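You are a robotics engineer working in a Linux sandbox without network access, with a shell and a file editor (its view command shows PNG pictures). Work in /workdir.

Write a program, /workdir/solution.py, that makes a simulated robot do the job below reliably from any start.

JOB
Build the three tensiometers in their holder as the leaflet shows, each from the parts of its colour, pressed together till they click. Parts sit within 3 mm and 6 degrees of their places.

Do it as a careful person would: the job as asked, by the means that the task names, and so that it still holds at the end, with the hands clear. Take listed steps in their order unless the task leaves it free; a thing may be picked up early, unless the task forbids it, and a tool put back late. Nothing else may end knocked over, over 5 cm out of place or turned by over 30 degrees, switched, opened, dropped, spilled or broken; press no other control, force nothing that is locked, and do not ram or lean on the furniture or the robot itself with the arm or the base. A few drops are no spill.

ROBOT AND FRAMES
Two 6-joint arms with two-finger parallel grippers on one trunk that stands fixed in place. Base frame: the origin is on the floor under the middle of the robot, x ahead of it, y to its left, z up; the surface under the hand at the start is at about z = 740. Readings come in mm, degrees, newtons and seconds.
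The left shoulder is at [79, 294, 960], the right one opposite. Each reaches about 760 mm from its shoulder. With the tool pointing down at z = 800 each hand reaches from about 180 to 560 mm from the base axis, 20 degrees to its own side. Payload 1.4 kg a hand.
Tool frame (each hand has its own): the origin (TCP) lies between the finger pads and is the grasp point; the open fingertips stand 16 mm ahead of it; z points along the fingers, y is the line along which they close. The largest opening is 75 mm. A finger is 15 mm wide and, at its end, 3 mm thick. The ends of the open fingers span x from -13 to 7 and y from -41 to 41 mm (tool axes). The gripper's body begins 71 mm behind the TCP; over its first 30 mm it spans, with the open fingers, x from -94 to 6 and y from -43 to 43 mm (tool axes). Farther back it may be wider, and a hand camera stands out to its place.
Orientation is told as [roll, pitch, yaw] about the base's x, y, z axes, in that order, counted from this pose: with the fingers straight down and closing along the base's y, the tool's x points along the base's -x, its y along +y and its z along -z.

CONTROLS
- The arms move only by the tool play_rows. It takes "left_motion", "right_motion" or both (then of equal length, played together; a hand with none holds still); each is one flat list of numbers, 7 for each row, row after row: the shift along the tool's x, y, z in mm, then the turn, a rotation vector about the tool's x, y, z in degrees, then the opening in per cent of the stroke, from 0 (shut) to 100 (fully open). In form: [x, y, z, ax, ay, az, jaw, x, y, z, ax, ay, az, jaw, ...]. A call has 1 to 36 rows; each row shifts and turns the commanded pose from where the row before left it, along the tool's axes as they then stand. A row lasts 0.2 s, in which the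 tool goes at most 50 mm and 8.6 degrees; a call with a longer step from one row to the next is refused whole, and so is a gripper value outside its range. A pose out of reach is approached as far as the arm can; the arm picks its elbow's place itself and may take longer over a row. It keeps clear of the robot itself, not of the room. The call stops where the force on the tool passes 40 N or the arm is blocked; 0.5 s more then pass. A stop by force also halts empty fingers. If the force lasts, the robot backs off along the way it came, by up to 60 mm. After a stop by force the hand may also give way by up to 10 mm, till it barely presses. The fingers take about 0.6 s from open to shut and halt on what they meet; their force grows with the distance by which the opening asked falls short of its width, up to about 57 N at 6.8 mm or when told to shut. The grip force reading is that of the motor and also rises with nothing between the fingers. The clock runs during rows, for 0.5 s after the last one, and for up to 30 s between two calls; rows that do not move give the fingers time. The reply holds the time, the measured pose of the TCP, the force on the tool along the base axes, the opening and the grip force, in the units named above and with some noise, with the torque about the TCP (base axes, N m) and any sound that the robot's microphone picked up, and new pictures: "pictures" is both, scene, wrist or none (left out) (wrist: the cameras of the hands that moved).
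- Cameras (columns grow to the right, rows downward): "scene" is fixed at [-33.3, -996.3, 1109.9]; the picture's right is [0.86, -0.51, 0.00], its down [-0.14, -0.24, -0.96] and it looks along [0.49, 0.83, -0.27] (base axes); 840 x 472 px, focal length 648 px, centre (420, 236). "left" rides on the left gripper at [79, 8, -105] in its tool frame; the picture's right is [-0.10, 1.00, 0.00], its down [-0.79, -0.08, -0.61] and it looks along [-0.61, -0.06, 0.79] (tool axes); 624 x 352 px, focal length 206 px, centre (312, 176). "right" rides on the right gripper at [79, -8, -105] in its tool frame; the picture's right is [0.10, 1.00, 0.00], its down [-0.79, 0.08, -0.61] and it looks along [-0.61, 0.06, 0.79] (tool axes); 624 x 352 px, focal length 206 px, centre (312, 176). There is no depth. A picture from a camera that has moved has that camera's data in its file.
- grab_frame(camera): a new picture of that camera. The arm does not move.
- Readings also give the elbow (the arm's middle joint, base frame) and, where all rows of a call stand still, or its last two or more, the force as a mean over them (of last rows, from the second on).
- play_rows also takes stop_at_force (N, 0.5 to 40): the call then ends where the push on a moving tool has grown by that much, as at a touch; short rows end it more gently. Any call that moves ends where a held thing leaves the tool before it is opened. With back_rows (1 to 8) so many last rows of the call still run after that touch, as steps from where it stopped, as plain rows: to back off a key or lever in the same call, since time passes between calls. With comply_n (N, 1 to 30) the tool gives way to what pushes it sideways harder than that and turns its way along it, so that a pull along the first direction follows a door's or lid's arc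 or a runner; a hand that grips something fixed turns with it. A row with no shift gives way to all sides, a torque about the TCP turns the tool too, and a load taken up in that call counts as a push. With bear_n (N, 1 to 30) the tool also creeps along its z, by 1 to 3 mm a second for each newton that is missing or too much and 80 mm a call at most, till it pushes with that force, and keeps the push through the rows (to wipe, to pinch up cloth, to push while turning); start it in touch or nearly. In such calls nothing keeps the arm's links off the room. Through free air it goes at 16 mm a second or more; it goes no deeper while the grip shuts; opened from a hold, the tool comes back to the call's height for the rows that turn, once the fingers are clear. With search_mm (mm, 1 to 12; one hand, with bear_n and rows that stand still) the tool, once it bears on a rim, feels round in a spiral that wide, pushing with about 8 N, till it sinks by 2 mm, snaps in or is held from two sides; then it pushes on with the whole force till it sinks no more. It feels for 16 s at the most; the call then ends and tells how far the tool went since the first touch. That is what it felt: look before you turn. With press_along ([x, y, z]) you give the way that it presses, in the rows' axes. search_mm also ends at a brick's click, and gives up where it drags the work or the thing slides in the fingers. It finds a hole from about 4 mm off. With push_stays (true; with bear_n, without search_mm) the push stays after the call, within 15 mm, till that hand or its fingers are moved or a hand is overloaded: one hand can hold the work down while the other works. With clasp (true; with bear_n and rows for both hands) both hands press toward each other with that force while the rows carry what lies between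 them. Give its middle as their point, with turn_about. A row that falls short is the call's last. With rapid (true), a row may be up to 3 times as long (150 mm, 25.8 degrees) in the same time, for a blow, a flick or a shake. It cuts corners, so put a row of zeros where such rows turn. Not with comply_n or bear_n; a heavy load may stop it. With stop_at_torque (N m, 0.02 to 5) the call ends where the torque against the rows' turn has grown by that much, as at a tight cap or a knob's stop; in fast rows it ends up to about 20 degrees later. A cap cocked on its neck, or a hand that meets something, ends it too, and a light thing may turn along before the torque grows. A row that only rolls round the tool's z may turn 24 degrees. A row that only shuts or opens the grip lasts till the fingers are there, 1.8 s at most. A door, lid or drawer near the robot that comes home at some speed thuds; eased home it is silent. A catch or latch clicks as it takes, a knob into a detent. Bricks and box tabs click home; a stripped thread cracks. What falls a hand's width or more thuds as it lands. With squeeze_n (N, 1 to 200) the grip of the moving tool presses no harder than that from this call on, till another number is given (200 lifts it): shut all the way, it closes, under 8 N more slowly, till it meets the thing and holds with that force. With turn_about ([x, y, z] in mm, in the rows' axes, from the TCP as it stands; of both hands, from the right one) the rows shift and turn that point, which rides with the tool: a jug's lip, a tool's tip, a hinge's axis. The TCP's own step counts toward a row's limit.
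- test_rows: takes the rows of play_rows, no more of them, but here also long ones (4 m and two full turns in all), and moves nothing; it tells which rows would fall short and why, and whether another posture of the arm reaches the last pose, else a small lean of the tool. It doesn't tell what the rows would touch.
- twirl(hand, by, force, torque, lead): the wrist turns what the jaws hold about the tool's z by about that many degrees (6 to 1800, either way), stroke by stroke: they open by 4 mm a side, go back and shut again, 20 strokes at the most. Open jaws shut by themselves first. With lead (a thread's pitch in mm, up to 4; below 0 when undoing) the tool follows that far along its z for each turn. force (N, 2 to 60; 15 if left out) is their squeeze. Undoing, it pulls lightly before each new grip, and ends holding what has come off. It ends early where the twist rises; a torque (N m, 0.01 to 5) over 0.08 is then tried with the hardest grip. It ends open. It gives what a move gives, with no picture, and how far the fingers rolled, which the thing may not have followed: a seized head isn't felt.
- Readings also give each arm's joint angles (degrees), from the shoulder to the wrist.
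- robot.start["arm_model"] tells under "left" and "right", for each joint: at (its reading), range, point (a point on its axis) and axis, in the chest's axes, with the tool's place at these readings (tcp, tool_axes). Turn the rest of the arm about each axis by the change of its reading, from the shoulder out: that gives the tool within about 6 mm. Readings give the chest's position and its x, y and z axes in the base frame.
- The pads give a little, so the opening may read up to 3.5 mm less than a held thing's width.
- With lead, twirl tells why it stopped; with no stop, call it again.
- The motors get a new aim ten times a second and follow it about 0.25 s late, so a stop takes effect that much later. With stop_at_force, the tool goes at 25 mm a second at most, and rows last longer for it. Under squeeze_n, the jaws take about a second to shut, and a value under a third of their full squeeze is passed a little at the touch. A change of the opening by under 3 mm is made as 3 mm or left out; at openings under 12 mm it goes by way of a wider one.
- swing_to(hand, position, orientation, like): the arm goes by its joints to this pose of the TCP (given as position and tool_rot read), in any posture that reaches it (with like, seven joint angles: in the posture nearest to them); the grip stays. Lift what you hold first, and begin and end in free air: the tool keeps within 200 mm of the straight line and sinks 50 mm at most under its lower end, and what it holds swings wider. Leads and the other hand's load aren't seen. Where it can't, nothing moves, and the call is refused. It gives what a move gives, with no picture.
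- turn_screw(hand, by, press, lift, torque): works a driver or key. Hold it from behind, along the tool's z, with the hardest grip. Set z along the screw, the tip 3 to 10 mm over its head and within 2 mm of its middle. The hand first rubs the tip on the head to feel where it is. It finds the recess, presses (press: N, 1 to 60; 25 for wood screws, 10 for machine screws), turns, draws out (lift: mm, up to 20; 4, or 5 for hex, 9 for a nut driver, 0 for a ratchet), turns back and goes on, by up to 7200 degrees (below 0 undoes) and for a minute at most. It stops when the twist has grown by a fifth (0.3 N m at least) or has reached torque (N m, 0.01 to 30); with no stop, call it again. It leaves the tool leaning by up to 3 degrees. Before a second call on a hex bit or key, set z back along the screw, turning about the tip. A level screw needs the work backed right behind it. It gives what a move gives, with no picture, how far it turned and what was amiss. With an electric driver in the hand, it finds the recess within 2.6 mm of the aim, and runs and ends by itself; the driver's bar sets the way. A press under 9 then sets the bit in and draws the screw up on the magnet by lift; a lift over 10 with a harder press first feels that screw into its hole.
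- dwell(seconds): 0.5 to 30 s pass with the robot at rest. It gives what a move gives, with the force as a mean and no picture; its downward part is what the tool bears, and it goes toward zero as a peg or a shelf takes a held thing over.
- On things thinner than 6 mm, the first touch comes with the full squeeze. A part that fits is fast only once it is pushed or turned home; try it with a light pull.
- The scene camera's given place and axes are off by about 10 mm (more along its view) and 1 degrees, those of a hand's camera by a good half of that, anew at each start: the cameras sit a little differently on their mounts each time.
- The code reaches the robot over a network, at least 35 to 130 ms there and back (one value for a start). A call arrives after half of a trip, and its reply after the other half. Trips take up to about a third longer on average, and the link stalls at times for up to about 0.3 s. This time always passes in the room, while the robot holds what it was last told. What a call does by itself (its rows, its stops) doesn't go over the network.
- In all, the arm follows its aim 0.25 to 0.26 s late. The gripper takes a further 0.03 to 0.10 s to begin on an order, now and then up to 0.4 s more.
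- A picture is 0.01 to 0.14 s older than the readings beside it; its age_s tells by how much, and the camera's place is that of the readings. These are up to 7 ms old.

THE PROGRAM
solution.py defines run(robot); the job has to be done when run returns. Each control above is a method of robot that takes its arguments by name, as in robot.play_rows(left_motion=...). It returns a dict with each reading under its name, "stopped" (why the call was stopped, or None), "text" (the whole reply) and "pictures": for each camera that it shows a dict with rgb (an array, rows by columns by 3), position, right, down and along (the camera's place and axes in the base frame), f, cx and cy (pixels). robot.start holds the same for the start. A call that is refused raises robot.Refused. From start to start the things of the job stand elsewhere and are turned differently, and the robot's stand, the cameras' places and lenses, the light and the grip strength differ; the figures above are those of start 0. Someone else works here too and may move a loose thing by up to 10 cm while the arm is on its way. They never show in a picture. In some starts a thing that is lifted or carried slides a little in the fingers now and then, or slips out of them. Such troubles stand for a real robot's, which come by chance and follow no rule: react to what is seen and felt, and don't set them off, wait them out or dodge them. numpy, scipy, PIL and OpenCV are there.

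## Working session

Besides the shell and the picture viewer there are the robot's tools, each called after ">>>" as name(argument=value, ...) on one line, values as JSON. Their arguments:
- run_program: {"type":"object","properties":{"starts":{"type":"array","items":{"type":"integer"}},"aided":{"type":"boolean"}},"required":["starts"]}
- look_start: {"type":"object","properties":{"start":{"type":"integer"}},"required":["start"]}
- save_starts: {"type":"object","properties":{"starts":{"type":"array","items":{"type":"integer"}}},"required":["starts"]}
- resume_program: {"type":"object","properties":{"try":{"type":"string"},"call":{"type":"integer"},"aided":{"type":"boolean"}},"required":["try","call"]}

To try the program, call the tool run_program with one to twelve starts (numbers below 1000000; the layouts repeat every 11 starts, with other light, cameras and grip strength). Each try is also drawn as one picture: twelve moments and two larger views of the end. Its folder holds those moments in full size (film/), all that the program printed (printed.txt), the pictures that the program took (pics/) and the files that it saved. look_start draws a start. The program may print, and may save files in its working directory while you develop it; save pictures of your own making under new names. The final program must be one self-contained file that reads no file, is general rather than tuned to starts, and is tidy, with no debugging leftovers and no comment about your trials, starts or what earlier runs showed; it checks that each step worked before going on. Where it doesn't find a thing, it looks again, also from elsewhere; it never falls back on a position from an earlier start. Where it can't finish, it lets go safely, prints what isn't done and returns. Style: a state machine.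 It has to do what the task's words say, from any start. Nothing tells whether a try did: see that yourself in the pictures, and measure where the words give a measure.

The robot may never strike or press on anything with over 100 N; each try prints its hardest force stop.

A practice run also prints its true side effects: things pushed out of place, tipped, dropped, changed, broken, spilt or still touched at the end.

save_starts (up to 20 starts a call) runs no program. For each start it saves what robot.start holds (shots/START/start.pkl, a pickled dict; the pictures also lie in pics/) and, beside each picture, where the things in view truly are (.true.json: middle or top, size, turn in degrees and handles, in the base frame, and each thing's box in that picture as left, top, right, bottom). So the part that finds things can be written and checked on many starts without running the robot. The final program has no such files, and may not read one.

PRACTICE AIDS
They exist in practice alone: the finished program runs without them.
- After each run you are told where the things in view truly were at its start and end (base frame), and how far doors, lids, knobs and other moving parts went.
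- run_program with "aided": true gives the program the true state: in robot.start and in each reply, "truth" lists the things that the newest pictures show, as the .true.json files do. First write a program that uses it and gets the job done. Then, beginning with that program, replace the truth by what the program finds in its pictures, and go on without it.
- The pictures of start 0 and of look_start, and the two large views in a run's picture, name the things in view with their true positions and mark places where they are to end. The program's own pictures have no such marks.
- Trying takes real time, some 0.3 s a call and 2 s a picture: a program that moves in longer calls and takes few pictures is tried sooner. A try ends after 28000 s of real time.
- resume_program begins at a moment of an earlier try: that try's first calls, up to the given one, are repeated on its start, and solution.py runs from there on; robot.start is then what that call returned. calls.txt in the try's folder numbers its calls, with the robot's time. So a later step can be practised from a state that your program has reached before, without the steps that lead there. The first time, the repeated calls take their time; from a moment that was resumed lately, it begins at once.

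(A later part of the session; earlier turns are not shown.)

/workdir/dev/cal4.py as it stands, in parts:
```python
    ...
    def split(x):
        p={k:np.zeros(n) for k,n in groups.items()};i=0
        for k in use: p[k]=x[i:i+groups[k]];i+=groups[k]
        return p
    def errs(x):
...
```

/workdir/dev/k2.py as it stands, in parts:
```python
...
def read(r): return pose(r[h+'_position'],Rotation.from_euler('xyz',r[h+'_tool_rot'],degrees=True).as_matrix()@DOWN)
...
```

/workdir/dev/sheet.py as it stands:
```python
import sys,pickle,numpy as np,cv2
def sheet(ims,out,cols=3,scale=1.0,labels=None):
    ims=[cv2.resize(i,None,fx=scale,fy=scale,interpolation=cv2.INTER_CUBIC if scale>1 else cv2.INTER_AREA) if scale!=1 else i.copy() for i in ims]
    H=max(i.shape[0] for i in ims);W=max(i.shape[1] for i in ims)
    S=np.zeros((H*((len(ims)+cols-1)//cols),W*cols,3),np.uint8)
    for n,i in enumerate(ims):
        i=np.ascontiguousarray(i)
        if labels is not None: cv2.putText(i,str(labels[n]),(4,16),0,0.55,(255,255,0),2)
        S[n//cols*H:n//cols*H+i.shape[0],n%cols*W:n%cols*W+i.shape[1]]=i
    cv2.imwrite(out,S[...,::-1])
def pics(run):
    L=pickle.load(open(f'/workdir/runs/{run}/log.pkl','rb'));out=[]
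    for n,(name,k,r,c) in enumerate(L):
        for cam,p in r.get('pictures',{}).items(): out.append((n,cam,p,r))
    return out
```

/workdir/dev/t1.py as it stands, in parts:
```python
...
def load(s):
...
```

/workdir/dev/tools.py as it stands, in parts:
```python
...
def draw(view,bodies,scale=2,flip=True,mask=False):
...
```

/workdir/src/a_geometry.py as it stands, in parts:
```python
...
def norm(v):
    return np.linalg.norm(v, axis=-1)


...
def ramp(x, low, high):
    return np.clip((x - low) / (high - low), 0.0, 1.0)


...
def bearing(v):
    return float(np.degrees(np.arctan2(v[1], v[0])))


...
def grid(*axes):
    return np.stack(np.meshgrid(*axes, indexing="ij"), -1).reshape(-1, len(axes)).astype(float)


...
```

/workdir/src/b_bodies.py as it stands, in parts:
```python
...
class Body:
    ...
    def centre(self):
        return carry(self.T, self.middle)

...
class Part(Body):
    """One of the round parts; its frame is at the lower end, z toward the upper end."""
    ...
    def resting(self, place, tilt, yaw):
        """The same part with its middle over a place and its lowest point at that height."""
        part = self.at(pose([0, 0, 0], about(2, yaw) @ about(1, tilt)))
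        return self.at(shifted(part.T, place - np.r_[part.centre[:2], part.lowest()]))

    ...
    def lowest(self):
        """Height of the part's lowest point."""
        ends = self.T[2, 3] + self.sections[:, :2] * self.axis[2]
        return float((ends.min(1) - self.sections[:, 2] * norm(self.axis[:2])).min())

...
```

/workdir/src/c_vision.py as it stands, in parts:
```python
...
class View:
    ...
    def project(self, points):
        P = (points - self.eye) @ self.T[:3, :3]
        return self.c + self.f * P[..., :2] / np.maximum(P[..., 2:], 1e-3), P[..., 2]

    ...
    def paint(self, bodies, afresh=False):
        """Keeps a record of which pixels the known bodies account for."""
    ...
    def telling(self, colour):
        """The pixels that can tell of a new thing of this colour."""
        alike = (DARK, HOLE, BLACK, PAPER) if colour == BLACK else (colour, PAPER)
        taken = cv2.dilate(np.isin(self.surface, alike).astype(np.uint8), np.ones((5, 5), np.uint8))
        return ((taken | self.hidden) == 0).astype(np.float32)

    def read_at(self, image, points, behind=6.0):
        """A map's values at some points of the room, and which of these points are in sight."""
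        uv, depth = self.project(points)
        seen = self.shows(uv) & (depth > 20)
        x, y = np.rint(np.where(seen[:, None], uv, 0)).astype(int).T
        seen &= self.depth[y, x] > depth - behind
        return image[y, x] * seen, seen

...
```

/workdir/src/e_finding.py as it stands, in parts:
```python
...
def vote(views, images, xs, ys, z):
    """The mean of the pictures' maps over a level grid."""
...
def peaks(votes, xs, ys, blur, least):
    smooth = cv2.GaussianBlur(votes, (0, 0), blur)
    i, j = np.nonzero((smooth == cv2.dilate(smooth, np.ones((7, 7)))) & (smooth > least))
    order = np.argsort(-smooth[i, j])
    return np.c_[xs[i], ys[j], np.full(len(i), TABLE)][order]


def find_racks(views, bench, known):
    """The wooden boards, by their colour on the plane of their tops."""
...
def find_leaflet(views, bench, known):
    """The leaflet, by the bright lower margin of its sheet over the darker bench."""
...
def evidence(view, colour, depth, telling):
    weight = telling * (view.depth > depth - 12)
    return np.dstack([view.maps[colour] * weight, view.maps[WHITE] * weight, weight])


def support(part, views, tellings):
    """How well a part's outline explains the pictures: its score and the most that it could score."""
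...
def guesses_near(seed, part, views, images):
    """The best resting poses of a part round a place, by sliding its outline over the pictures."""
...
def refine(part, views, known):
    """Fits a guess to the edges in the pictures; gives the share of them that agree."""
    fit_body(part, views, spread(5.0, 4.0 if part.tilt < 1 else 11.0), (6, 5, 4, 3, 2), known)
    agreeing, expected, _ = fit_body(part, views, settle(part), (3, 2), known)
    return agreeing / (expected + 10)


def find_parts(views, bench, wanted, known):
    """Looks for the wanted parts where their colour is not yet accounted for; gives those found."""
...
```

```bash
cd /workdir; cat src/d_arm.py src/e_finding.py
```

```text
from c_vision import *  #DEV


# ---------------------------------------------------------------- the arms

FULL_OPEN = 75.0
STIFFNESS = np.radians([400.0, 400.0, 400.0, 13.0, 13.0, 13.0])


def finger_spheres():
    """Spheres (x, y, z, radius) that cover a shut finger, with a margin that grows from its tip."""
    rows = []
    for z, far, thickness, radius in ((15, -6.4, 3, 2), (9, -12, 4.2, 2.2), (1, -19, 5.8, 2.5), (-10, -28, 7.4, 3),
                                      (-22, -38, 12, 4), (-33, -53, 16.5, 5), (-47, -92, 22, 6), (-58, -92, 26, 7)):
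        inset = radius / 2
        for x in np.linspace(far + inset, 7 - inset, int((7 - far) / (3.2 * radius)) + 2):
            rows += [(x, y, z, radius) for y in (inset, thickness - inset)]
    return np.array(rows, float)


def palm_spheres(mount):
    """Spheres that cover the gripper's body and its camera."""
    camera = carry(mount, np.vstack([grid([-8, 8], [-8, 8], [-25, -9]), [0, 0, -17]]))
    rows = [(*p, 8.0) for p in camera] + [(x, camera[-1, 1], -124, 10) for x in np.arange(-5, 80, 12)]
    rows += [(*p, 19) for p in grid([-82, -56, -30, -4], [-32, 0, 32], [-78])]
    rows += [(-82, y, -104, 20) for y in (-15, 15)] + [(-44, 0, z, 36) for z in (-105, -130, -155, -178)]
    return np.array(rows, float)


FINGER_SPHERES = finger_spheres()


class Arm:
    """One arm: its readings, its calibration and the space that it takes up."""

    def __init__(self, hand):
        self.hand, self.side, self.model = hand, SIDE[hand], ArmModel(hand)
        self.palm = palm_spheres(self.model.given_mount)
        self.jaw, self.play, self.light, self.load = FULL_OPEN, np.zeros(6), None, None
        self.read = self.q = self.opening = self.force = None

    def note(self, reply):
        R = Rotation.from_euler("xyz", reply[self.hand + "_tool_rot"], degrees=True).as_matrix()
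        self.read = pose(reply[self.hand + "_position"], R @ DOWN)
        self.q = self.model.from_read(self.read)
        self.opening = float(reply[self.hand + "_width"])
        self.force = np.array(reply.get(self.hand + "_mean force") or reply[self.hand + "_contact_force"], float)

    @property
    def tool(self):
        return self.model.tool(self.q + self.play)

    def solve(self, T):
        return self.model.solve(T) - self.play

    def held(self):
        """The part in the fingers, at its place in the room."""
        return self.load and self.load.at(self.tool @ self.load.T)

    def hand_spheres(self, opening, load=None):
        fingers = [(FINGER_SPHERES + [0, opening / 2, 0, 0]) * [1, side, 1, 1] for side in (1, -1)]
        skin = carry(load.T, load.skin()) if load else np.zeros((0, 3))
        return np.vstack([*fingers, self.palm, np.c_[skin, np.full(len(skin), 0.5)]])

    def link_spheres(self, q):
        """Centres and radii of spheres over the links, for each row of joint angles; and the tool's poses."""
        shoulder, elbow, wrist, tool = self.model.frames(np.atleast_2d(q))
        a, b, c = shoulder[:, None, :3, 3], elbow[:, None, :3, 3], wrist[:, None, :3, 3]
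        t = np.linspace(0, 1, 6)[:, None]
        motors = carry(wrist, [(0, 0, -38), (0, 0, -74), (52, 0, -74), (76, 0, -74)])
        centres = np.concatenate([a + t * (b - a), b + t[1:] * (c - b), motors], 1)
        return centres, np.r_[[62.0] * 6, 66, 62, 58, 54, 52, 46, 44, 38, 40], tool

    def spheres(self, q, opening, load=None):
        centres, radii, tool = self.link_spheres(q)
        hand = self.hand_spheres(opening, load)
        return np.concatenate([carry(tool, hand[:, :3]), centres], 1), np.r_[hand[:, 3], radii]

    def bulk(self):
        """A few large spheres that cover the whole arm as it stands."""
        centres, radii, tool = self.link_spheres(self.q)
        hand = np.array([(-44, 0, -130, 52), (-70, 0, -70, 72), (-15, 0, -62, 72), (-10, 0, -10, 54),
                         (30, 0, -124, 26), (82, 0, -118, 32)], float)
        return np.vstack([centres[0], carry(tool[0], hand[:, :3])]), np.r_[radii, hand[:, 3]]

    def pressing(self, q, force):
        """The joint angles to ask for so that the soft arm, held at q, presses straight down."""
        lever = (links(q[..., None, :] + 1e-3 * np.eye(6))[3][..., 2, 3] - links(q)[3][..., 2, 3][..., None]) / 1e-3
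        return q - np.degrees(lever) / 1000 * force / STIFFNESS


class Drive:
    """Turns joint paths into rows and keeps both arms' readings up to date."""

    STEP, TURN, MOST_ROWS = 42.0, 7.5, 36

    def __init__(self, robot):
        self.robot = robot
        self.arms = [Arm(hand) for hand in SIDE]
        self.heard = []
        self.note(robot.start)

    def other(self, arm):
        return self.arms[arm is self.arms[0]]

    def note(self, reply):
        for arm in self.arms:
            arm.note(reply)
        self.heard.append(str(reply.get("heard") or ""))

    def rows(self, arm, path, start):
        rows = []
        for goal in arm.model.as_read(np.reshape(path, (-1, 6))) if len(path) else ():
            for T in between(start, goal, self.STEP, self.TURN):
                step, start = inverse(start) @ T, T
                rows.append([*step[:3, 3], *rotvec(step[:3, :3])])
        return rows

    def play(self, arm, path=(), still=0, start=None, **options):
        """Follows a path of joint angles from the present pose, or from a commanded one; gives the last reply."""
        rows = self.rows(arm, path, arm.read if start is None else start) + [[0.0] * 6] * still
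        motion = np.c_[rows, np.full(len(rows), 100 * arm.jaw / FULL_OPEN)]
        for first in range(0, len(motion), self.MOST_ROWS):
            chunk = {arm.hand + "_motion": motion[first:first + self.MOST_ROWS].ravel().tolist()}
            reply = self.robot.play_rows(**chunk, **options)
            self.note(reply)
            if reply["stopped"]:
                break
        return reply

    def travel(self, arm, corners):
        """Goes through corners that are joined by straight lines in joint space."""
        path, q = [], arm.q
        for corner in corners:
            n = 1
            while n < 200:
                steps = q + np.arange(n + 1)[:, None] / n * (corner - q)
                T = links(steps)[3]
                d = difference(T[1:], T[:-1])
                if norm(d[:, :3]).max() < 0.8 * self.STEP and norm(d[:, 3:]).max() < 0.9 * self.TURN:
                    break
                n += 1
            path, q = path + list(steps[1:]), corner
        arm.play = np.zeros(6)
        return self.play(arm, path, still=1)

    def slide(self, arm, goal, step=12.0, still=1, **options):
        """Takes the tool straight to a pose; gives the reply, or None where that is out of reach."""
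        path = arm.solve(between(arm.tool, goal, step, 3.0))
        return self.play(arm, path, still, **options) if joint_room(path).min() > -2 else None

    def grip(self, arm, opening, squeeze=200.0):
        arm.jaw = float(np.clip(opening, 0.0, FULL_OPEN))
        return self.play(arm, still=2, squeeze_n=squeeze)

    def picture(self, arm):
        return self.play(arm, still=2, pictures="wrist")["pictures"][arm.hand]
from d_arm import *  #DEV


# ---------------------------------------------------------------- finding things in the pictures

COARSE_TO_FINE = (8, 6, 4, 3, 2, 2)
LEVEL = spread([6.0, 6.0, 0.1], [0.05, 0.05, 4.0])


def mark_blobs(view, colour):
    mask = ((view.maps[colour] > 0.5) & (view.hidden == 0)).astype(np.uint8)
    _, _, stats, centres = cv2.connectedComponentsWithStats(cv2.morphologyEx(mask, cv2.MORPH_CLOSE, np.ones((5, 5))))
    largest = 1 + np.argsort(-stats[1:, cv2.CC_STAT_AREA])[:14]
    return view.on_plane(centres[largest[stats[largest, cv2.CC_STAT_AREA] > 25]], TABLE + Holder.MARK[2])


def sight_holder(view):
    """Finds the holder in one picture by its three colour marks, however far off the camera's pose is."""
    guesses = []
    for g, o, b in itertools.product(*(mark_blobs(view, c) for c in COLOURS)):
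        misfit = abs(norm(g - b) - 190) / 2 + norm(g + b - 2 * o)
        if misfit < 45 and g[1] > b[1] and norm(o - view.eye) < 700:
            R = about(2, bearing(g - b) - 90)
            guesses.append((misfit, pose((g + o + b) / 3 - R @ Holder.MARK, R)))
    best = (0.5, None)
    for _, T in sorted(guesses, key=lambda guess: guess[0])[:3]:
        for shift in (0, -9, 9):
            holder = Holder(T @ pose([shift, 0, 0]))
            agreeing, expected, _ = fit_body(holder, [view], spread(14.0, 3.5), (10, *COARSE_TO_FINE))
            if expected > 80 and agreeing / expected > best[0]:
                best = (agreeing / expected, Sighting.of(view, holder, (), 2))
        if best[0] > 0.7:
            break
    return best[1]


def vote(views, images, xs, ys, z):
    """The mean of the pictures' maps over a level grid."""
    points, total, count = grid(xs, ys, [z]), 0.0, 0.5
    for view, (image, weight) in zip(views, images):
        total = total + view.read_at(image * weight, points)[0]
        count = count + view.read_at(weight, points)[0]
    return (total / count).reshape(len(xs), len(ys)).astype(np.float32)


def peaks(votes, xs, ys, blur, least):
    smooth = cv2.GaussianBlur(votes, (0, 0), blur)
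    i, j = np.nonzero((smooth == cv2.dilate(smooth, np.ones((7, 7)))) & (smooth > least))
    order = np.argsort(-smooth[i, j])
    return np.c_[xs[i], ys[j], np.full(len(i), TABLE)][order]


def find_racks(views, bench, known):
    """The wooden boards, by their colour on the plane of their tops."""
    xs, ys = np.arange(bench[0], bench[1], 4.0), np.arange(bench[2], bench[3], 4.0)
    wood = vote(views, [(v.maps[WOOD], v.telling(WOOD)) for v in views], xs, ys, TABLE + BOARD) - 0.45
    box = np.zeros((81, 81), np.float32)
    box[23:58, 12:69] = 1 / (35 * 57)
    yaws = np.arange(-90, 90, 5.0)
    kernels = [cv2.warpAffine(box, cv2.getRotationMatrix2D((40, 40), yaw, 1), (81, 81)) for yaw in yaws]
    scores = np.array([cv2.filter2D(wood, -1, kernel, borderType=cv2.BORDER_CONSTANT) for kernel in kernels])
    racks = []
    while len(racks) < 2 and scores.max() > 0.12:
        k, i, j = np.unravel_index(scores.argmax(), scores.shape)
        scores[:, np.hypot(*np.meshgrid(xs - xs[i], ys - ys[j], indexing="ij")) < 140] = -1
        fits = []
        for turn, with_block in ((0, False), (0, True), (180, True)):
            rack = Rack(pose([xs[i], ys[j], TABLE], about(2, yaws[k] + turn)), with_block)
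            near = sorted(views, key=lambda v: norm(v.eye - rack.centre))[:8]
            agreeing, expected, _ = fit_body(rack, near, 2 * LEVEL, (10, *COARSE_TO_FINE), known)
            fits.append((agreeing / (expected + 20), rack))
        racks.append(max(fits, key=lambda fit: fit[0])[1])
    return racks


def find_leaflet(views, bench, known):
    """The leaflet, by the bright lower margin of its sheet over the darker bench."""
    xs, ys = np.arange(bench[0] + 150, bench[1], 3.0), np.arange(bench[2], bench[3], 3.0)
    bright = vote(views, [(np.clip(-v.maps[DARK], -0.3, 1), 1.0 - v.hidden) for v in views], xs, ys, TABLE + 4)
    edge = np.zeros((151, 151), np.float32)
    edge[70:75, 5:146], edge[75:79, 5:146] = -1 / 5, 1 / 4
    yaws = np.arange(-45, 46, 1.5)
    kernels = [cv2.warpAffine(edge, cv2.getRotationMatrix2D((75, 75), yaw, 1), (151, 151)) for yaw in yaws]
    scores = np.array([cv2.filter2D(bright, -1, kernel, borderType=cv2.BORDER_CONSTANT) for kernel in kernels])
    best = (0.3, None)
    for _ in range(4):
        k, i, j = np.unravel_index(scores.argmax(), scores.shape)
        scores[:, np.hypot(*np.meshgrid(xs - xs[i], (ys - ys[j]) / 3, indexing="ij")) < 15] = -1e3
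        leaflet = Leaflet(pose([xs[i], ys[j], TABLE], about(2, yaws[k])))
        agreeing, expected, _ = fit_body(leaflet, views, spread([8, 25, 0.1], [0.05, 0.3, 3]), (14, 10, 6, 4, 3), known)
        if agreeing / (expected + 20) > best[0]:
            best = (agreeing / (expected + 20), leaflet)
        if best[0] > 0.5:
            break
    return best[1]


def template(surface, colour):
    """Weights for a part's paint map, its white map and a constant, and what a perfect match would score."""
    paint, white, glass = (np.float32(surface == s) for s in (colour, WHITE, GLASS))
    rim = cv2.dilate(np.float32(surface != NOTHING), np.ones((5, 5))) * (surface == NOTHING)
    weights = np.dstack([2 * paint - white - 0.5 * glass - 0.6 * rim, 0.8 * white, 0.25 * glass - paint - 0.25 * white])
    return weights.astype(np.float32), paint + 0.55 * white + 0.25 * glass


def evidence(view, colour, depth, telling):
    weight = telling * (view.depth > depth - 12)
    return np.dstack([view.maps[colour] * weight, view.maps[WHITE] * weight, weight])


def support(part, views, tellings):
    """How well a part's outline explains the pictures: its score and the most that it could score."""
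    score = most = 0.0
    for view, telling in zip(views, tellings):
        drawn = view.render(part, 2)
        if drawn:
            (x0, y0, x1, y1), depth, surface = drawn
            window = np.s_[y0:y1, x0:x1]
            weight = telling[window] * (view.depth[window] > np.where(np.isfinite(depth), depth, depth.min()) - 4)
            weights, perfect = template(surface, part.colour)
            maps = np.dstack([view.maps[part.colour][window], view.maps[WHITE][window], np.ones_like(weight)])
            score += ((weights * maps).sum(2) * weight).sum()
            most += (perfect * weight).sum()
    return score, most


def guesses_near(seed, part, views, images):
    """The best resting poses of a part round a place, by sliding its outline over the pictures."""
    shifts = grid(np.arange(-24, 25, 2), np.arange(-24, 25, 2), [0, BOARD])
    found = []
    for tilt in RESTING_TILTS[part.kind]:
        for yaw in np.arange(0, 360, 20) if 0 < tilt < 180 else [0]:
            guess, total = part.resting(seed, tilt, yaw), 0.0
            for view, image in zip(views, images):
                drawn = view.render(guess, 2, clip=False)
                if drawn:
                    (x0, y0, x1, y1), _, surface = drawn
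                    moved = np.clip(view.project(guess.centre + shifts)[0] - view.project(guess.centre)[0], -70, 70)
                    r = int(np.abs(moved).max()) + 1
                    size, centre = (x1 - x0 + 2 * r, y1 - y0 + 2 * r), ((x0 + x1 - 1) / 2, (y0 + y1 - 1) / 2)
                    scores = cv2.matchTemplate(cv2.getRectSubPix(image, size, centre), template(surface, part.colour)[0],
                                               cv2.TM_CCORR)
                    total = total + view.sample(scores, moved[None] + r)[0]
            found.append((np.max(total), guess.at(shifted(guess.T, shifts[np.argmax(total)]))))
    return [guess for _, guess in sorted(found, key=lambda f: -f[0])[:2]], max(f[0] for f in found)


def settle(part):
    """Snaps a part onto a resting pose that it is close to; gives the uncertainty of its pose."""
    tilt = min(RESTING_TILTS[part.kind], key=lambda t: abs(t - part.tilt))
    floor = min((TABLE, TABLE + BOARD), key=lambda z: abs(z - part.resting(part.centre, tilt, 0).lowest()
                                                         + part.resting(part.centre, tilt, 0).centre[2] - part.centre[2]))
    rest = part.resting(np.r_[part.centre[:2], floor], tilt, bearing(part.axis))
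    if abs(tilt - part.tilt) > 7 or norm(rest.centre - part.centre) > 3.5:
        return spread(2.0, 4.0)
    part.T = rest.T
    return spread([2.0, 2.0, 0.35], [0.25, 0.25, 0.01] if tilt in (0, 180) else [1.0, 1.0, 4.0])


def refine(part, views, known):
    """Fits a guess to the edges in the pictures; gives the share of them that agree."""
    fit_body(part, views, spread(5.0, 4.0 if part.tilt < 1 else 11.0), (6, 5, 4, 3, 2), known)
    agreeing, expected, _ = fit_body(part, views, settle(part), (3, 2), known)
    return agreeing / (expected + 10)


def find_parts(views, bench, wanted, known):
    """Looks for the wanted parts where their colour is not yet accounted for; gives those found."""
    xs, ys = np.arange(bench[0], min(bench[1], 850), 5.0), np.arange(bench[2], bench[3], 5.0)
    wanted, found = list(wanted), []
    for colour in sorted({part.colour for part in wanted}):
        progress = True
        while progress and any(part.colour == colour for part in wanted):
            tellings = [view.telling(colour) for view in views]
            images = [(view.maps[colour], telling) for view, telling in zip(views, tellings)]
            votes = np.max([vote(views, images, xs, ys, TABLE + z) for z in (10, 24, 55)], 0)
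            kinds = {part.kind: part for part in wanted if part.colour == colour}
            seeds = peaks(ramp(votes, 0.35, 0.8), xs, ys, 1.8, 0.08)[:len(kinds) + 6]
            matches = [m for seed in seeds for m in matches_near(seed, kinds.values(), views, tellings, known + found)]
            progress = False
            for _, part in sorted(matches, key=lambda match: -match[0]):
                sought = [p for p in wanted if (p.kind, p.colour) == (part.kind, colour)]
                score, most = support(part, views, [view.telling(colour) for view in views])
                if sought and score > 0.5 * most + 30 and not any(overlap(part, other) for other in found):
                    wanted.remove(sought[0])
                    found.append(part)
                    progress = True
                    for view in views:
                        view.paint([part])
    return found


def matches_near(seed, kinds, views, tellings, known):
    """Scored poses of those kinds of part that fit the pictures near a place."""
    colour, around = next(iter(kinds)).colour, seed + grid([-15, 0, 15], [-15, 0, 15], [12, 45])
    worth = [view.read_at(telling, around, 12)[0].mean() / norm(view.eye - seed) ** 2
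             for view, telling in zip(views, tellings)]
    order = [k for k in np.argsort(worth)[::-1][:7] if worth[k] > 0]
    views, tellings = [views[k] for k in order], [tellings[k] for k in order]
    images = [evidence(v, colour, v.project(seed + 20 * UP)[1], t) for v, t in zip(views[:4], tellings)]
    options = [guesses_near(seed, part, views, images) for part in kinds] if views else []
    matches = []
    for guesses, score in options:
        if score < max(20, 0.7 * max(option[1] for option in options)):
            continue
        flipped = guesses[0].at(pose(2 * guesses[0].centre - guesses[0].T[:3, 3], guesses[0].T[:3, :3] @ DOWN))
        for part in guesses + [flipped] * (60 < flipped.tilt < 120):
            share = refine(part, views, known)
            score, most = support(part, views, tellings)
            if share > 0.35 and score > 0.5 * most:
                matches.append((score * (0.5 + share), part))
    return matches


def overlap(part, other):
    return min(solid.distance(part.centre[None])[0] for solid in other.solids()) < 0.4 * min(part.radius, part.length / 2)
```

```bash
cd /workdir; cat dev/t1.py; cat dev/tools.py; cat solution.py; cat dev/lay.py; ls /tmp/S*.pkl; python dev/lay.py 0
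```

```text
from tools import *
from e_finding import *
def load(s):
    start,out=pickle.load(open(f'/workdir/runs/015_start{s}/survey.pkl','rb'))
    arms={h:Arm(h) for h in SIDE}
    for a in arms.values(): a.note(start)
    V=[]
    for h,r in out:
        for a in arms.values(): a.note(r)
        a=arms[h]; v=View(r['pictures'][h],a.model,a.light); v.hide_gripper(75); v.classify(); a.light=v.light; v.hidden[:]=0; v.other=arms['left' if h=='right' else 'right'].bulk(); V.append(v)
    truth={}
    for h,r in out:
        for t in r['truth']: truth[(t['name'],*t['centre'])]=t
    return arms,V,list(truth.values())
if __name__=='__main__':
  for s in map(int,sys.argv[1:]):
    arms,V,truth=load(s); t=time.time(); est=Estimator(a.model for a in arms.values()); info=[]
    for a in arms.values():
        m=a.model; sh,val,C=fit_mount(m,[v for v in V if v.rig is m][:3],75); info.append(round(sh,2))
        m.values[22:]=val; P0=np.diag(m.SPREAD**2); P0[22:,22:]=C; est.put(m,P0)
    for v in V: v.place(); v.hide_gripper(75); v.hide_spheres(*v.other)
    S=[sight_holder(v) for v in V]; t1=time.time()-t
    print(s,info,' '.join('-' if x is None else '%d'%(100*x.agreeing()/x.expected) for x in S),end=' ')
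    S=[x for x in S if x]
    c=np.median([x.body.T[:3,3] for x in S],0); yaw=np.median([bearing(x.body.T[:3,0]) for x in S])
    H=Holder(pose([c[0],c[1],TABLE],about(2,yaw))); est.put(H,spread([40,40,.05],[.02,.02,8]))
    for x in S: x.body=H
    est.update([x.view for x in S],(40,20,10,5,3),commit=False,matches=[[x] for x in S])
    c=est.update(V,(6,4,3,2),commit=False)
    print(H.T[:3,3],'%.2f'%bearing(H.T[:3,0]),c[H],'t %.1f %.1f'%(t1,time.time()-t))
    pickle.dump((arms,V,truth,est,H),open(f'/tmp/S{s}.pkl','wb'))
import sys,pickle,time,glob; sys.path.insert(0,'/workdir/src')
from c_vision import *
from sheet import sheet,pics
np.set_printoptions(precision=2,suppress=True,linewidth=200)
def draw(view,bodies,scale=2,flip=True,mask=False):
    im=view.rgb.astype(np.uint8).copy()
    if mask: im[view.hidden>0,0]=120
    im=cv2.resize(im,None,fx=scale,fy=scale,interpolation=cv2.INTER_CUBIC)
    for b in bodies:
        s=Sighting.of(view,b,bodies,2)
        if s is None: continue
        local=carry(inverse(b.T),view.eye)
        for u,e in zip(view.project(carry(b.T,s.points))[0],s.errors()):
            x,y=np.rint((u+.5)*scale-.5).astype(int); im[y:y+2,x:x+2]=(255,0,255) if abs(e)<1 else (255,255,0)
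    return im[::-1,::-1] if flip and isinstance(view.rig,ArmModel) else im
import sys,pickle; sys.path.insert(0,'/workdir/src')
from d_arm import *
INNER=[(0,270,975,0,0,0),(38,250,960,0,0,-25),(30,400,965,14,-15,0),(30,470,950,28,0,-65),(32,440,950,22,12,70),(8,470,950,28,0,0)]
OUTER=[(-8,400,955,14,-10,60),(-8,430,950,18,10,-60),(-18,280,965,0,0,25),(-35,380,955,12,0,-10)]
def survey_pose(h,swing,r,z,lean,side,roll):
    s=-SIDE[h]
    return pose([60,-300*s,0],about(2,s*swing))@pose([r,0,z],about(1,-lean)@about(0,s*side)@DOWN@about(2,s*roll))
def run(robot):
    d=Drive(robot); out=[]
    for a in d.arms: d.travel(a,[a.solve(survey_pose(a.hand,0,250,985,0,0,0))])
    for a in d.arms:
        for p in INNER+(OUTER if a.side<0 else [(6,400,955,14,-10,60),(8,430,950,18,10,-60)]):
            r=d.travel(a,[a.solve(survey_pose(a.hand,*p))])
            if r['stopped']: print(r['stopped'])
            r=d.play(a,still=2,pictures='wrist'); out.append((a.hand,r))
        d.travel(a,[a.solve(survey_pose(a.hand,0,250,985,0,0,0))])
    pickle.dump((robot.start,out),open('survey.pkl','wb'))
import json,glob,sys
def things(s):
    seen={}
    for k in range(s,31,11):
      for f in glob.glob(f'/workdir/shots/{k}/pics/*.true.json'):
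        for t in json.load(open(f))['things']:
            seen[(t['name'],round(t['centre'][0]/8),round(t['centre'][1]/8))]=t
      break
    return sorted(seen.values(),key=lambda t:t['name'])
if __name__=='__main__':
  for s in map(int,sys.argv[1:]):
    print(s,' | '.join('%s%s %d,%d,%d y%d t%d'%(t['name'].split()[-1][:5],int(max(t['size'])) if t['name']=='shaft' else '',*t['centre'],t['yaw'],t['tilt']) for t in things(s)))
/tmp/S0.pkl
/tmp/S1.pkl
/tmp/S10.pkl
/tmp/S2.pkl
/tmp/S3.pkl
/tmp/S4.pkl
/tmp/S5.pkl
/tmp/S6.pkl
/tmp/S7.pkl
/tmp/S8.pkl
/tmp/S9.pkl
0 cup 363,219,778 y-122 t0 | cup 307,-184,778 y151 t0 | cup 432,0,778 y-153 t0 | rack 460,205,757 y-90 t0 | colla 601,85,746 y-52 t0 | colla 587,-34,746 y60 t0 | colla 599,-125,746 y-23 t0 | shaft70 395,75,751 y113 t94 | shaft110 505,205,807 y-90 t0 | shaft150 505,287,827 y-90 t0 | tube 509,-596,753 y-67 t90 | tube 423,-154,753 y43 t90 | tube 334,-304,753 y-86 t90 | gauge 613,-453,769 y40 t0 | gauge 341,-510,757 y70 t0 | gauge 413,-230,757 y-9 t0
```

```bash
cd /workdir; cat > dev/t2.py <<'E'
from tools import *
from e_finding import *
def bench_of(H):
    x,y=H.T[:2,3]; return (x-270,x+430,y-650,y+650)
def wanted():
    return [Part(k,BLACK if k=='collar' else c) for k in STEPS for c in COLOURS]
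if __name__=='__main__':
  for s in map(int,sys.argv[1:]):
    arms,V,truth,est,H=pickle.load(open(f'/tmp/S{s}.pkl','rb')); t=time.time()
    bench=bench_of(H)
    for v in V: v.paint([H],afresh=True)
    L=find_leaflet(V,bench,[H]); t1=time.time()
    known=[H]+[L]*(L is not None)
    for v in V: v.paint(known)
    R=find_racks(V,bench,known); t2=time.time()
    print(s,'H',H.T[:2,3],'L',L and (L.T[:2,3],round(bearing(L.T[:3,0]))),'R',[(r.T[:2,3],round(bearing(r.T[:3,0])),len(r.boxes)) for r in R],'t %.1f %.1f'%(t1-t,t2-t1))
    print('   ',[(x['name'],x['centre'],x['yaw']) for x in truth if 'rack' in x['name'] or 'holder' in x['name'] or 'leaf' in x['name']])
    known+=R
    for v in V: v.paint(known)
    pickle.dump((arms,V,truth,est,known),open(f'/tmp/T{s}.pkl','wb'))
E
cd dev; python t2.py 0 1 2 3 4 5 6 7 8 9 10
```

```text
0 H [ 518.12 -113.5 ] L (array([700.63, -84.6 ]), -10) R [(array([ 552.02, -407.63]), 7, 1), (array([464.31, 201.13]), 0, 2)] t 1.0 1.9
    [('cup rack', [460.0, 205.0, 757.0], -90.0)]
1 H [ 511.97 -115.52] L (array([ 646.14, -132.83]), -6) R [(array([ 455.04, -430.15]), 0, 1), (array([489.62, 192.4 ]), -7, 2)] t 0.9 2.0
    [('cup rack', [491.0, 199.0, 757.0], -97.0), ('leaflet', [745.0, -136.0, 873.0], -96.0)]
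2 H [ 559.62 -222.44] L (array([ 690.2 , -291.06]), -4) R [(array([552.59,  87.33]), -26, 2), (array([ 502.29, -576.15]), -8, 1)] t 0.9 1.7
    [('cup rack', [550.0, 100.0, 757.0], -115.0), ('leaflet', [793.0, -280.0, 873.0], -92.0)]
3 H [ 515.5  -107.98] L (array([ 666.93, -197.9 ]), 10) R [(array([488.6 , 249.41]), 4, 2), (array([ 485.32, -443.15]), 5, 1)] t 0.9 1.6
    [('cup rack', [491.0, 249.0, 757.0], -87.0), ('leaflet', [761.0, -187.0, 873.0], -81.0)]
4 H [ 503.5  -114.19] L (array([692.07, -58.58]), -7) R [(array([448.17, 159.42]), 7, 2), (array([ 372.95, -452.3 ]), -18, 1)] t 0.8 1.7
    [('cup rack', [454.0, 163.0, 757.0], -82.0)]
5 H [ 514.   -108.23] L (array([730.  , -60.72]), 2) R [(array([ 457.56, -400.13]), -1, 1), (array([458.53, 206.22]), 0, 2)] t 0.8 1.6
    [('cup rack', [460.0, 205.0, 757.0], -90.0), ('leaflet', [828.0, -60.0, 873.0], -89.0)]
6 H [ 563.81 -207.62] L (array([ 746.03, -179.11]), -9) R [(array([575.11,  76.82]), -15, 2), (array([ 504.48, -532.56]), 1, 1)] t 0.8 1.7
    [('cup rack', [580.0, 74.0, 757.0], -106.0), ('leaflet', [844.0, -200.0, 873.0], -100.0)]
7 H [519.06 -63.98] L (array([689.54, -41.3 ]), -5) R [(array([ 460.94, -378.44]), -1, 1), (array([482.07, 280.83]), -11, 2)] t 0.8 1.6
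    [('cup rack', [475.0, 285.0, 757.0], -101.0)]
8 H [ 507.03 -108.53] L (array([ 693.6 , -218.39]), -3) R [(array([582.86, 257.73]), 28, 2), (array([ 453.25, -423.65]), 0, 1)] t 0.9 1.7
    [('cup rack', [593.0, 257.0, 757.0], -62.0)]
9 H [ 512.28 -161.5 ] L (array([ 686.53, -296.75]), 5) R [(array([ 467.9 , -456.41]), 5, 1), (array([408.39, 151.66]), -16, 2)] t 0.8 1.9
    [('cup rack', [410.0, 155.0, 757.0], -106.0)]
10 H [ 597.14 -116.76] L (array([780.51,   3.34]), 1) R [(array([ 517.92, -462.02]), 2, 1), (array([467.71, 197.82]), -12, 2)] t 0.8 1.5
    [('cup rack', [481.0, 204.0, 757.0], -102.0)]
```

```bash
cd /workdir; cat > dev/t3.py <<'E'
from t2 import *
def tparts(truth):
    out=[]
    for t in truth:
        n=t['name']; k=n.split()[-1]
        k={'collar':'collar','tube':'tube','cup':'cup','shaft':'shaft','gauge':'gauge'}.get(k)
        if k and not any(o[0]==k and norm(np.array(o[1])-t['centre'])<5 for o in out): out.append((k,np.array(t['centre'],float),t['tilt'],t['yaw'],max(t['size'])))
    return out
def report(found,truth):
    T=tparts(truth); msg=[]; errs=[]
    for p in found:
        c=[(norm(t[1]-p.centre),i) for i,t in enumerate(T) if t[0]==p.kind]
        d,i=min(c) if c else (99,0)
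        if d>15: msg.append('EXTRA %s %s t%.0f'%(p,p.centre.round(),p.tilt)); continue
        t=T.pop(i); dy=(bearing(p.axis)-t[3]+180)%360-180 if p.kind=='tube' and t[2]>20 else 0
        errs.append(d)
        if d>6 or abs(p.tilt-t[2])>8 and p.kind!='collar' or abs(dy)>10: msg.append('OFF %s %s d%.1f t%.0f/%.0f dy%.0f'%(p,p.centre.round(),d,p.tilt,t[2],dy))
    for t in T: msg.append('MISS %s %s t%.0f'%(t[0],t[1],t[2]))
    return '%d found, err med %.1f max %.1f; '%(len(found),np.median(errs),max(errs))+'; '.join(msg)
if __name__=='__main__':
  for s in map(int,sys.argv[1:]):
    arms,V,truth,est,known=pickle.load(open(f'/tmp/T{s}.pkl','rb')); t=time.time()
    F=find_parts(V,bench_of(known[0]),wanted(),known)
    print(s,'t %.0f'%(time.time()-t),report(F,truth))
    pickle.dump((arms,V,truth,est,known,F),open(f'/tmp/U{s}.pkl','wb'))
E
cd dev; python t3.py 0 1 2
```

```text
0 t 32 11 found, err med 5.1 max 5.9; MISS cup [363. 219. 778.] t0; MISS cup [ 307. -184.  778.] t0; MISS cup [432.   0. 778.] t0; MISS tube [ 509. -596.  753.] t90
1 t 54 8 found, err med 6.5 max 7.4; OFF green shaft [ 441. -142.  751.] d6.5 t93/94 dy0; OFF green gauge [ 351. -576.  757.] d7.4 t0/0 dy0; OFF orange shaft [534. 187. 807.] d6.3 t0/0 dy0; OFF orange tube [ 407. -251.  752.] d6.5 t90/90 dy-0; OFF blue tube [ 354. -369.  752.] d6.7 t90/90 dy0; OFF drip collar [ 574. -295.  746.] d6.9 t0/0 dy0; MISS cup [487.  44. 778.] t0; MISS cup [550. 353. 778.] t0; MISS cup [335.  32. 778.] t0; MISS tube [ 575. -485.  753.] t90; MISS gauge [ 569. -197.  757.] t0; MISS shaft [545. 274. 827.] t0; MISS gauge [ 283. -340.  757.] t0
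2 t 32 12 found, err med 11.9 max 14.9; OFF green gauge [ 433. -294.  756.] d12.0 t180/180 dy0; OFF green cup [ 342. -119.  751.] d7.0 t88/88 dy0; OFF green shaft [ 485. -208.  751.] d11.9 t94/94 dy0; EXTRA green tube [ 674. -333.  752.] t89; OFF orange shaft [593.  68. 807.] d13.4 t0/0 dy0; OFF orange cup [ 367. -315.  752.] d10.8 t88/88 dy0; EXTRA orange gauge [ 481. -598.  770.] t0; OFF blue gauge [ 502. -373.  759.] d14.9 t59/59 dy0; OFF blue tube [ 417. -410.  752.] d13.9 t90/90 dy88; OFF drip collar [373.  40. 745.] d8.3 t0/0 dy0; OFF drip collar [ 357. -178.  745.] d8.7 t0/0 dy0; OFF drip collar [ 380. -406.  745.] d12.8 t0/0 dy0; MISS cup [375. -71. 778.] t0; MISS tube [ 683. -318.  753.] t90; MISS tube [ 636. -245.  753.] t90; MISS gauge [ 496. -586.  769.] t0; MISS shaft [625. 156. 827.] t0
```

```bash
cd /workdir/dev; cat > t4.py <<'E'
from t3 import *
s=int(sys.argv[1]); kind=sys.argv[2]; colour=int(sys.argv[3]); seed=np.array([float(sys.argv[4]),float(sys.argv[5]),TABLE])
arms,V,truth,est,known=pickle.load(open(f'/tmp/T{s}.pkl','rb'))
bench=bench_of(known[0])
xs, ys = np.arange(bench[0], min(bench[1], 850), 5.0), np.arange(bench[2], bench[3], 5.0)
tellings=[v.telling(colour) for v in V]
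images = [(view.maps[colour], telling) for view, telling in zip(V, tellings)]
votes = np.max([vote(V, images, xs, ys, TABLE + z) for z in (10, 24, 55)], 0)
seeds = peaks(ramp(votes, 0.35, 0.8), xs, ys, 1.8, 0.08)
print(seeds[:,:2].tolist())
seed=seeds[np.argmin(norm(seeds-seed))]; print(seed)
around=seed + grid([-15, 0, 15], [-15, 0, 15], [12, 45])
worth = [view.read_at(telling, around, 12)[0].mean() / norm(view.eye - seed) ** 2 for view, telling in zip(V, tellings)]
order = [k for k in np.argsort(worth)[::-1][:7] if worth[k] > 0]
views, tellings = [V[k] for k in order], [tellings[k] for k in order]
images = [evidence(v, colour, v.project(seed + 20 * UP)[1], t) for v, t in zip(views[:4], tellings)]
for k in (['cup','shaft','tube','gauge'] if kind!='collar' else ['collar']):
    G,score=guesses_near(seed,Part(k,colour),views,images)
    for p in G:
        c0=p.centre.copy(); t0=p.tilt; sh=refine(p,views,known)
        print(k,round(score),c0,round(t0),'->',p.centre,round(p.tilt),round(bearing(p.axis)),'share %.2f'%sh,np.round(support(p,views,tellings)))
    if k==kind: best=G[0]
ims=[]
for v in views[:6]:
    im=draw(v,[best],4,flip=False); u=(v.project(seed+30*UP)[0]*4).astype(int)
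    ims.append(cv2.getRectSubPix(im,(400,400),(float(u[0]),float(u[1])))[::-1,::-1])
ims+=[ims[0]*0]*(6-len(ims))
cv2.imwrite('/workdir/v/a.png',np.vstack([np.hstack(ims[:3]),np.hstack(ims[3:])])[...,::-1])
E
python t4.py 0 cup 1 432 0
```

```text
[[413.11902075472983, 71.50059614288818], [503.11902075472983, -583.4994038571118], [613.1190207547298, -458.4994038571118], [363.11902075472983, 216.50059614288818]]
[413.12  71.5  740.  ]
cup 608 [413.12  83.5  752.12] 88 -> [419.67  88.62 754.37] 107 -69 share 0.34 [ 371. 2853.]
cup 608 [419.12  85.5  752.12] 88 -> [426.69  87.45 745.38] 92 -86 share 0.42 [ 741. 1978.]
shaft 2593 [399.12  71.5  751.97] 93 -> [398.37  70.98 750.92] 94 -177 share 0.82 [3647. 5087.]
shaft 2593 [411.12  71.5  751.97] 93 -> [410.13  71.22 752.16] 79 -1 share 0.50 [2766. 5190.]
tube 741 [391.12  69.5  752.85] 90 -> [392.82  71.38 747.47] 99 -178 share 0.27 [ 970. 3330.]
tube 741 [417.12  91.5  752.85] 90 -> [422.93  91.51 748.78] 102 91 share 0.40 [1011. 1671.]
gauge 440 [413.12  81.5  757.  ] 180 -> [417.84  84.87 757.07] 168 -68 share 0.29 [  46. 4452.]
gauge 440 [407.12  77.5  763.8 ] 90 -> [412.03  79.17 748.85] 91 26 share 0.49 [ 622. 3923.]
```

View /workdir/v/a.png

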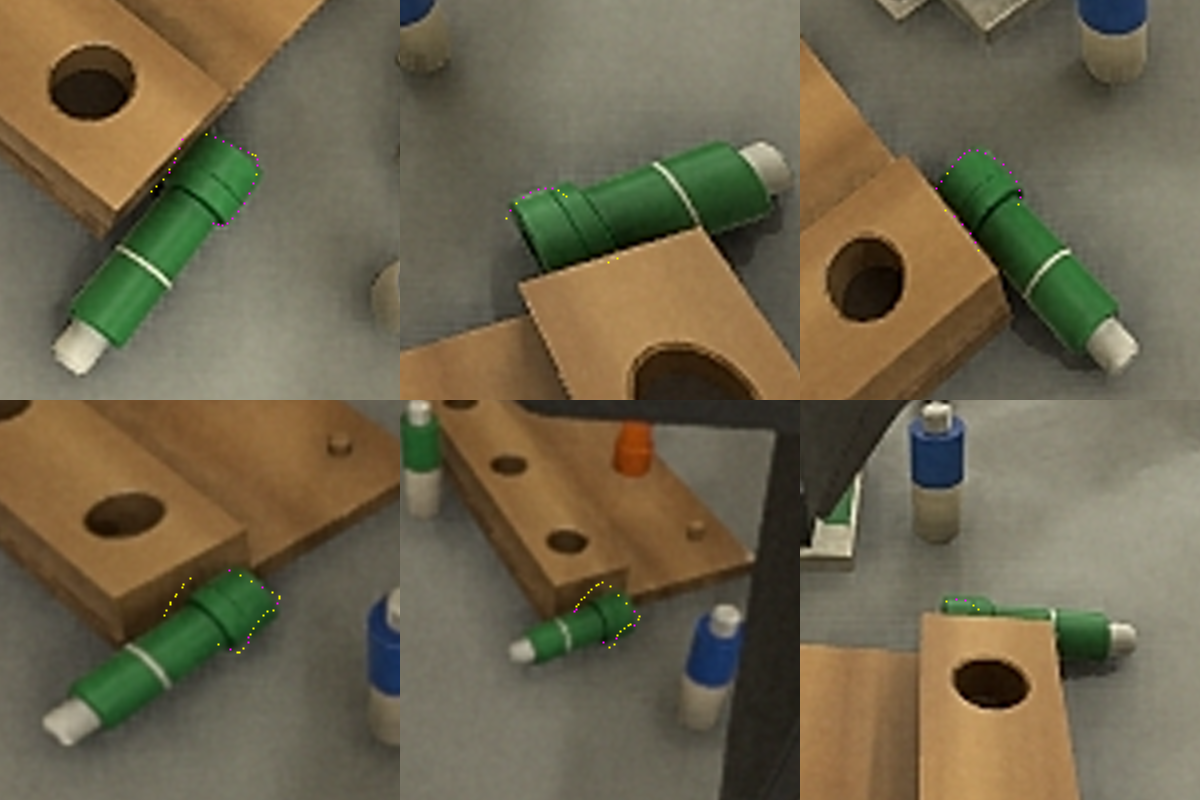

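```bash
cd /workdir/dev; python t4.py 0 cup 3 432 0;  python t4.py 0 tube 1 509 -596 | tail -9
```

```text
[[508.11902075472983, 281.5005961428882], [333.11902075472983, -288.4994038571118], [433.11902075472983, -3.4994038571118153], [398.11902075472983, -238.49940385711182], [338.11902075472983, -318.4994038571118]]
[433.12  -3.5  740.  ]
cup 766 [435.12  -3.5  778.  ] 0 -> [435.63  -3.38 777.8 ] 0 96 share 0.88 [1292. 3650.]
cup 766 [427.12   4.5  764.12] 88 -> [432.81   1.89 772.51] 55 -46 share 0.28 [-266. 4718.]
shaft -2488 [435.12  -3.5  827.  ] 0 -> [435.73  -2.35 826.91] 0 -11 share 0.11 [-4829.  8553.]
shaft -2488 [435.12  20.5  765.2 ] 93 -> [430.39  40.4  768.5 ] 78 -84 share 0.12 [-5182.  8489.]
tube 5 [437.12  -3.5  780.  ] 0 -> [437.5   -2.11 786.72] 7 -150 share 0.33 [ 119. 3439.]
tube 5 [457.12   4.5  764.85] 90 -> [453.86   5.24 780.02] 106 24 share 0.23 [  47. 3512.]
gauge -927 [447.12  -3.5  772.02] 58 -> [445.02   0.46 775.49] 60 2 share 0.16 [-1370.  5066.]
gauge -927 [447.12  -5.5  772.02] 58 -> [445.65  -2.36 776.17] 61 -16 share 0.15 [-1358.  5081.]
[ 503.12 -583.5   740.  ]
cup 118 [ 483.12 -581.5   752.12] 88 -> [ 484.44 -580.05  755.03] 103 -8 share 0.53 [ 268. 2122.]
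cup 118 [ 487.12 -587.5   752.12] 88 -> [ 494.72 -592.42  743.3 ] 75 23 share 0.43 [ 213. 2298.]
shaft 3 [ 515.12 -607.5   751.97] 93 -> [ 514.85 -607.84  746.69] 98 -66 share 0.58 [ 376. 1721.]
shaft 3 [ 503.12 -585.5   751.97] 93 -> [ 502.55 -582.99  751.46] 92 114 share 0.39 [   4. 2187.]
tube 379 [ 511.12 -599.5   752.85] 90 -> [ 510.51 -600.06  752.25] 90 -68 share 0.82 [ 805. 1649.]
tube 379 [ 507.12 -601.5   752.85] 90 -> [ 510.55 -600.07  752.16] 90 -67 share 0.80 [ 806. 1639.]
gauge -306 [ 481.12 -573.5   763.8 ] 90 -> [ 493.37 -580.24  750.64] 100 171 share 0.22 [-480. 2759.]
gauge -306 [ 499.12 -587.5   760.02] 58 -> [ 504.65 -601.09  744.79] 81 12 share 0.38 [-357. 2615.]
```

View /workdir/v/a.png

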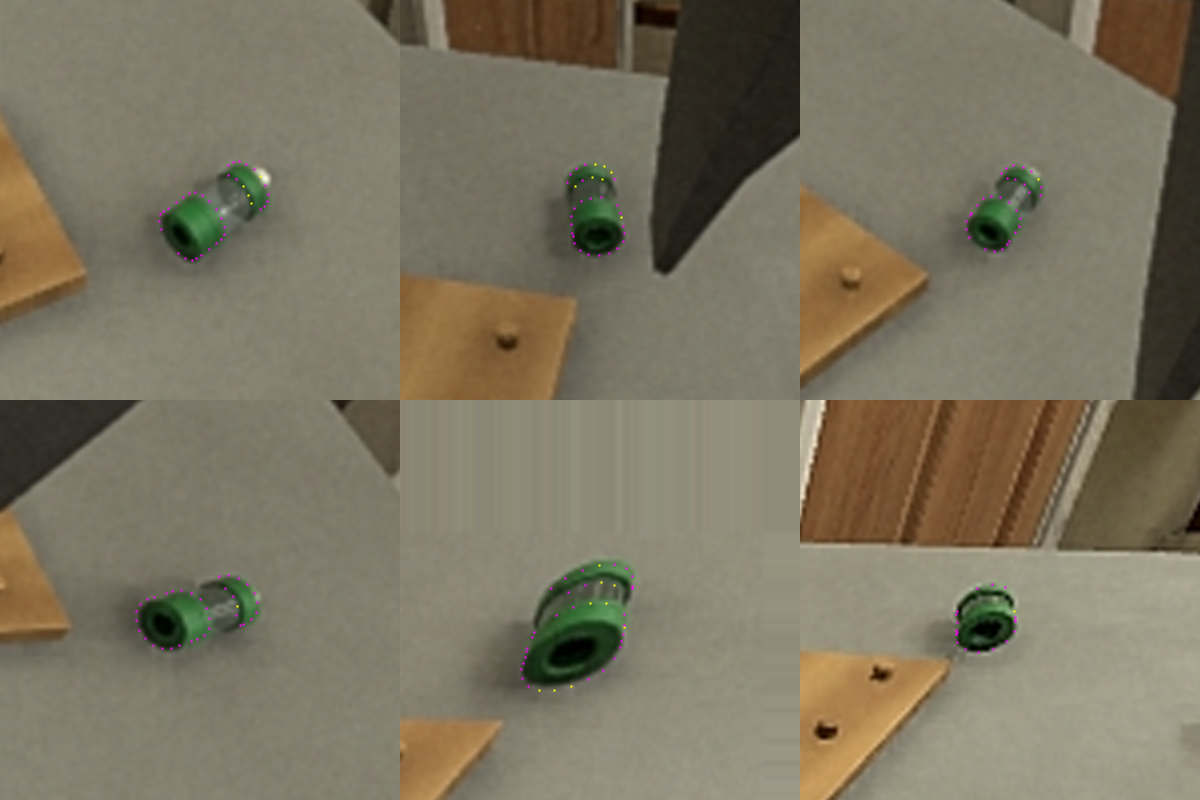

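```bash
cd /workdir; python - <<'E'
import re
p='src/e_finding.py'; s=open(p).read()
s=s.replace('''    weights = np.dstack([2 * paint - white - 0.5 * glass - 0.6 * rim, 0.8 * white, 0.25 * glass - paint - 0.25 * white])
    return weights.astype(np.float32), paint + 0.55 * white + 0.25 * glass''','''    weights = np.dstack([1.6 * paint - white - 0.5 * glass - 0.6 * rim, 0.8 * white, 0.25 * glass - 0.6 * paint - 0.15 * white])
    return weights.astype(np.float32), paint''')
s=s.replace("score > 0.5 * most + 30","score > 0.35 * most + 30").replace("score > 0.5 * most:","score > 0.35 * most:")
s=s.replace('''    floor = min((TABLE, TABLE + BOARD), key=lambda z: abs(z - part.resting(part.centre, tilt, 0).lowest()
                                                         + part.resting(part.centre, tilt, 0).centre[2] - part.centre[2]))
    rest = part.resting(np.r_[part.centre[:2], floor], tilt, bearing(part.axis))
''','''    rest = min((part.resting(np.r_[part.centre[:2], floor], tilt, bearing(part.axis)) for floor in (TABLE, TABLE + BOARD)),
               key=lambda rest: norm(rest.centre - part.centre))
''')
open(p,'w').write(s)
p='dev/t3.py'; s=open(p).read()
s=s.replace('''    T=tparts(truth); msg=[]; errs=[]
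''','''    T=tparts(truth); msg=[]; errs=[]
    pr=[(p.centre[:2],min((t[1][:2] for t in T if t[0]==p.kind),key=lambda c:norm(c-p.centre[:2]),default=np.zeros(2))) for p in found]
    A,B=map(np.array,zip(*[x for x in pr if norm(x[0]-x[1])<25])); a,b=A.mean(0),B.mean(0); u,_,vt=np.linalg.svd((B-b).T@(A-a)); R=(u@vt).T
    T=[(t[0],np.r_[a+R@(t[1][:2]-b),t[1][2]],*t[2:]) for t in T]
''').replace("d>6 or","d>4 or")
open(p,'w').write(s)
E
cd dev; (python t3.py 0 1 2 3 4 5 > /tmp/o1 & python t3.py 6 7 8 9 10 > /tmp/o2; wait; cat /tmp/o1 /tmp/o2)
```

```text
0 t 30 15 found, err med 0.7 max 1.3; 
1 t 31 14 found, err med 1.0 max 2.0; MISS gauge [ 278.55 -344.37  757.  ] t0
2 t 29 15 found, err med 0.9 max 1.7; OFF green tube [ 674. -333.  752.] d1.4 t89/90 dy88; OFF blue tube [ 417. -410.  752.] d0.9 t90/90 dy88
3 t 32 15 found, err med 1.1 max 4.8; OFF orange tube [ 306. -444.  748.] d4.8 t89/90 dy0
4 t 33 15 found, err med 0.8 max 1.4; OFF blue tube [ 473. -462.  752.] d0.6 t90/90 dy89
5 t 28 15 found, err med 0.8 max 1.3; OFF orange tube [356. -78. 752.] d0.9 t90/90 dy-90
6 t 24 15 found, err med 0.8 max 1.3; OFF green tube [ 453. -557.  765.] d1.1 t90/90 dy91; OFF orange tube [ 497. -704.  753.] d1.3 t90/90 dy-90; OFF blue tube [ 424. -498.  759.] d0.5 t113/114 dy27
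7 t 31 14 found, err med 0.8 max 2.4; OFF green gauge [ 312. -423.  758.] d2.4 t9/0 dy0; OFF orange tube [ 354. -119.  752.] d0.8 t89/90 dy90; OFF blue tube [ 516. -389.  765.] d0.4 t89/90 dy-90; MISS gauge [ 340.26 -323.11  757.  ] t0
8 t 26 15 found, err med 0.8 max 2.9; OFF green tube [ 256. -445.  752.] d0.6 t89/90 dy90
9 t 28 15 found, err med 1.0 max 9.3; OFF blue tube [ 337. -426.  753.] d0.9 t90/90 dy-90; OFF drip collar [ 285. -352.  753.] d9.3 t66/0 dy0
10 t 27 15 found, err med 0.9 max 1.5; 
```

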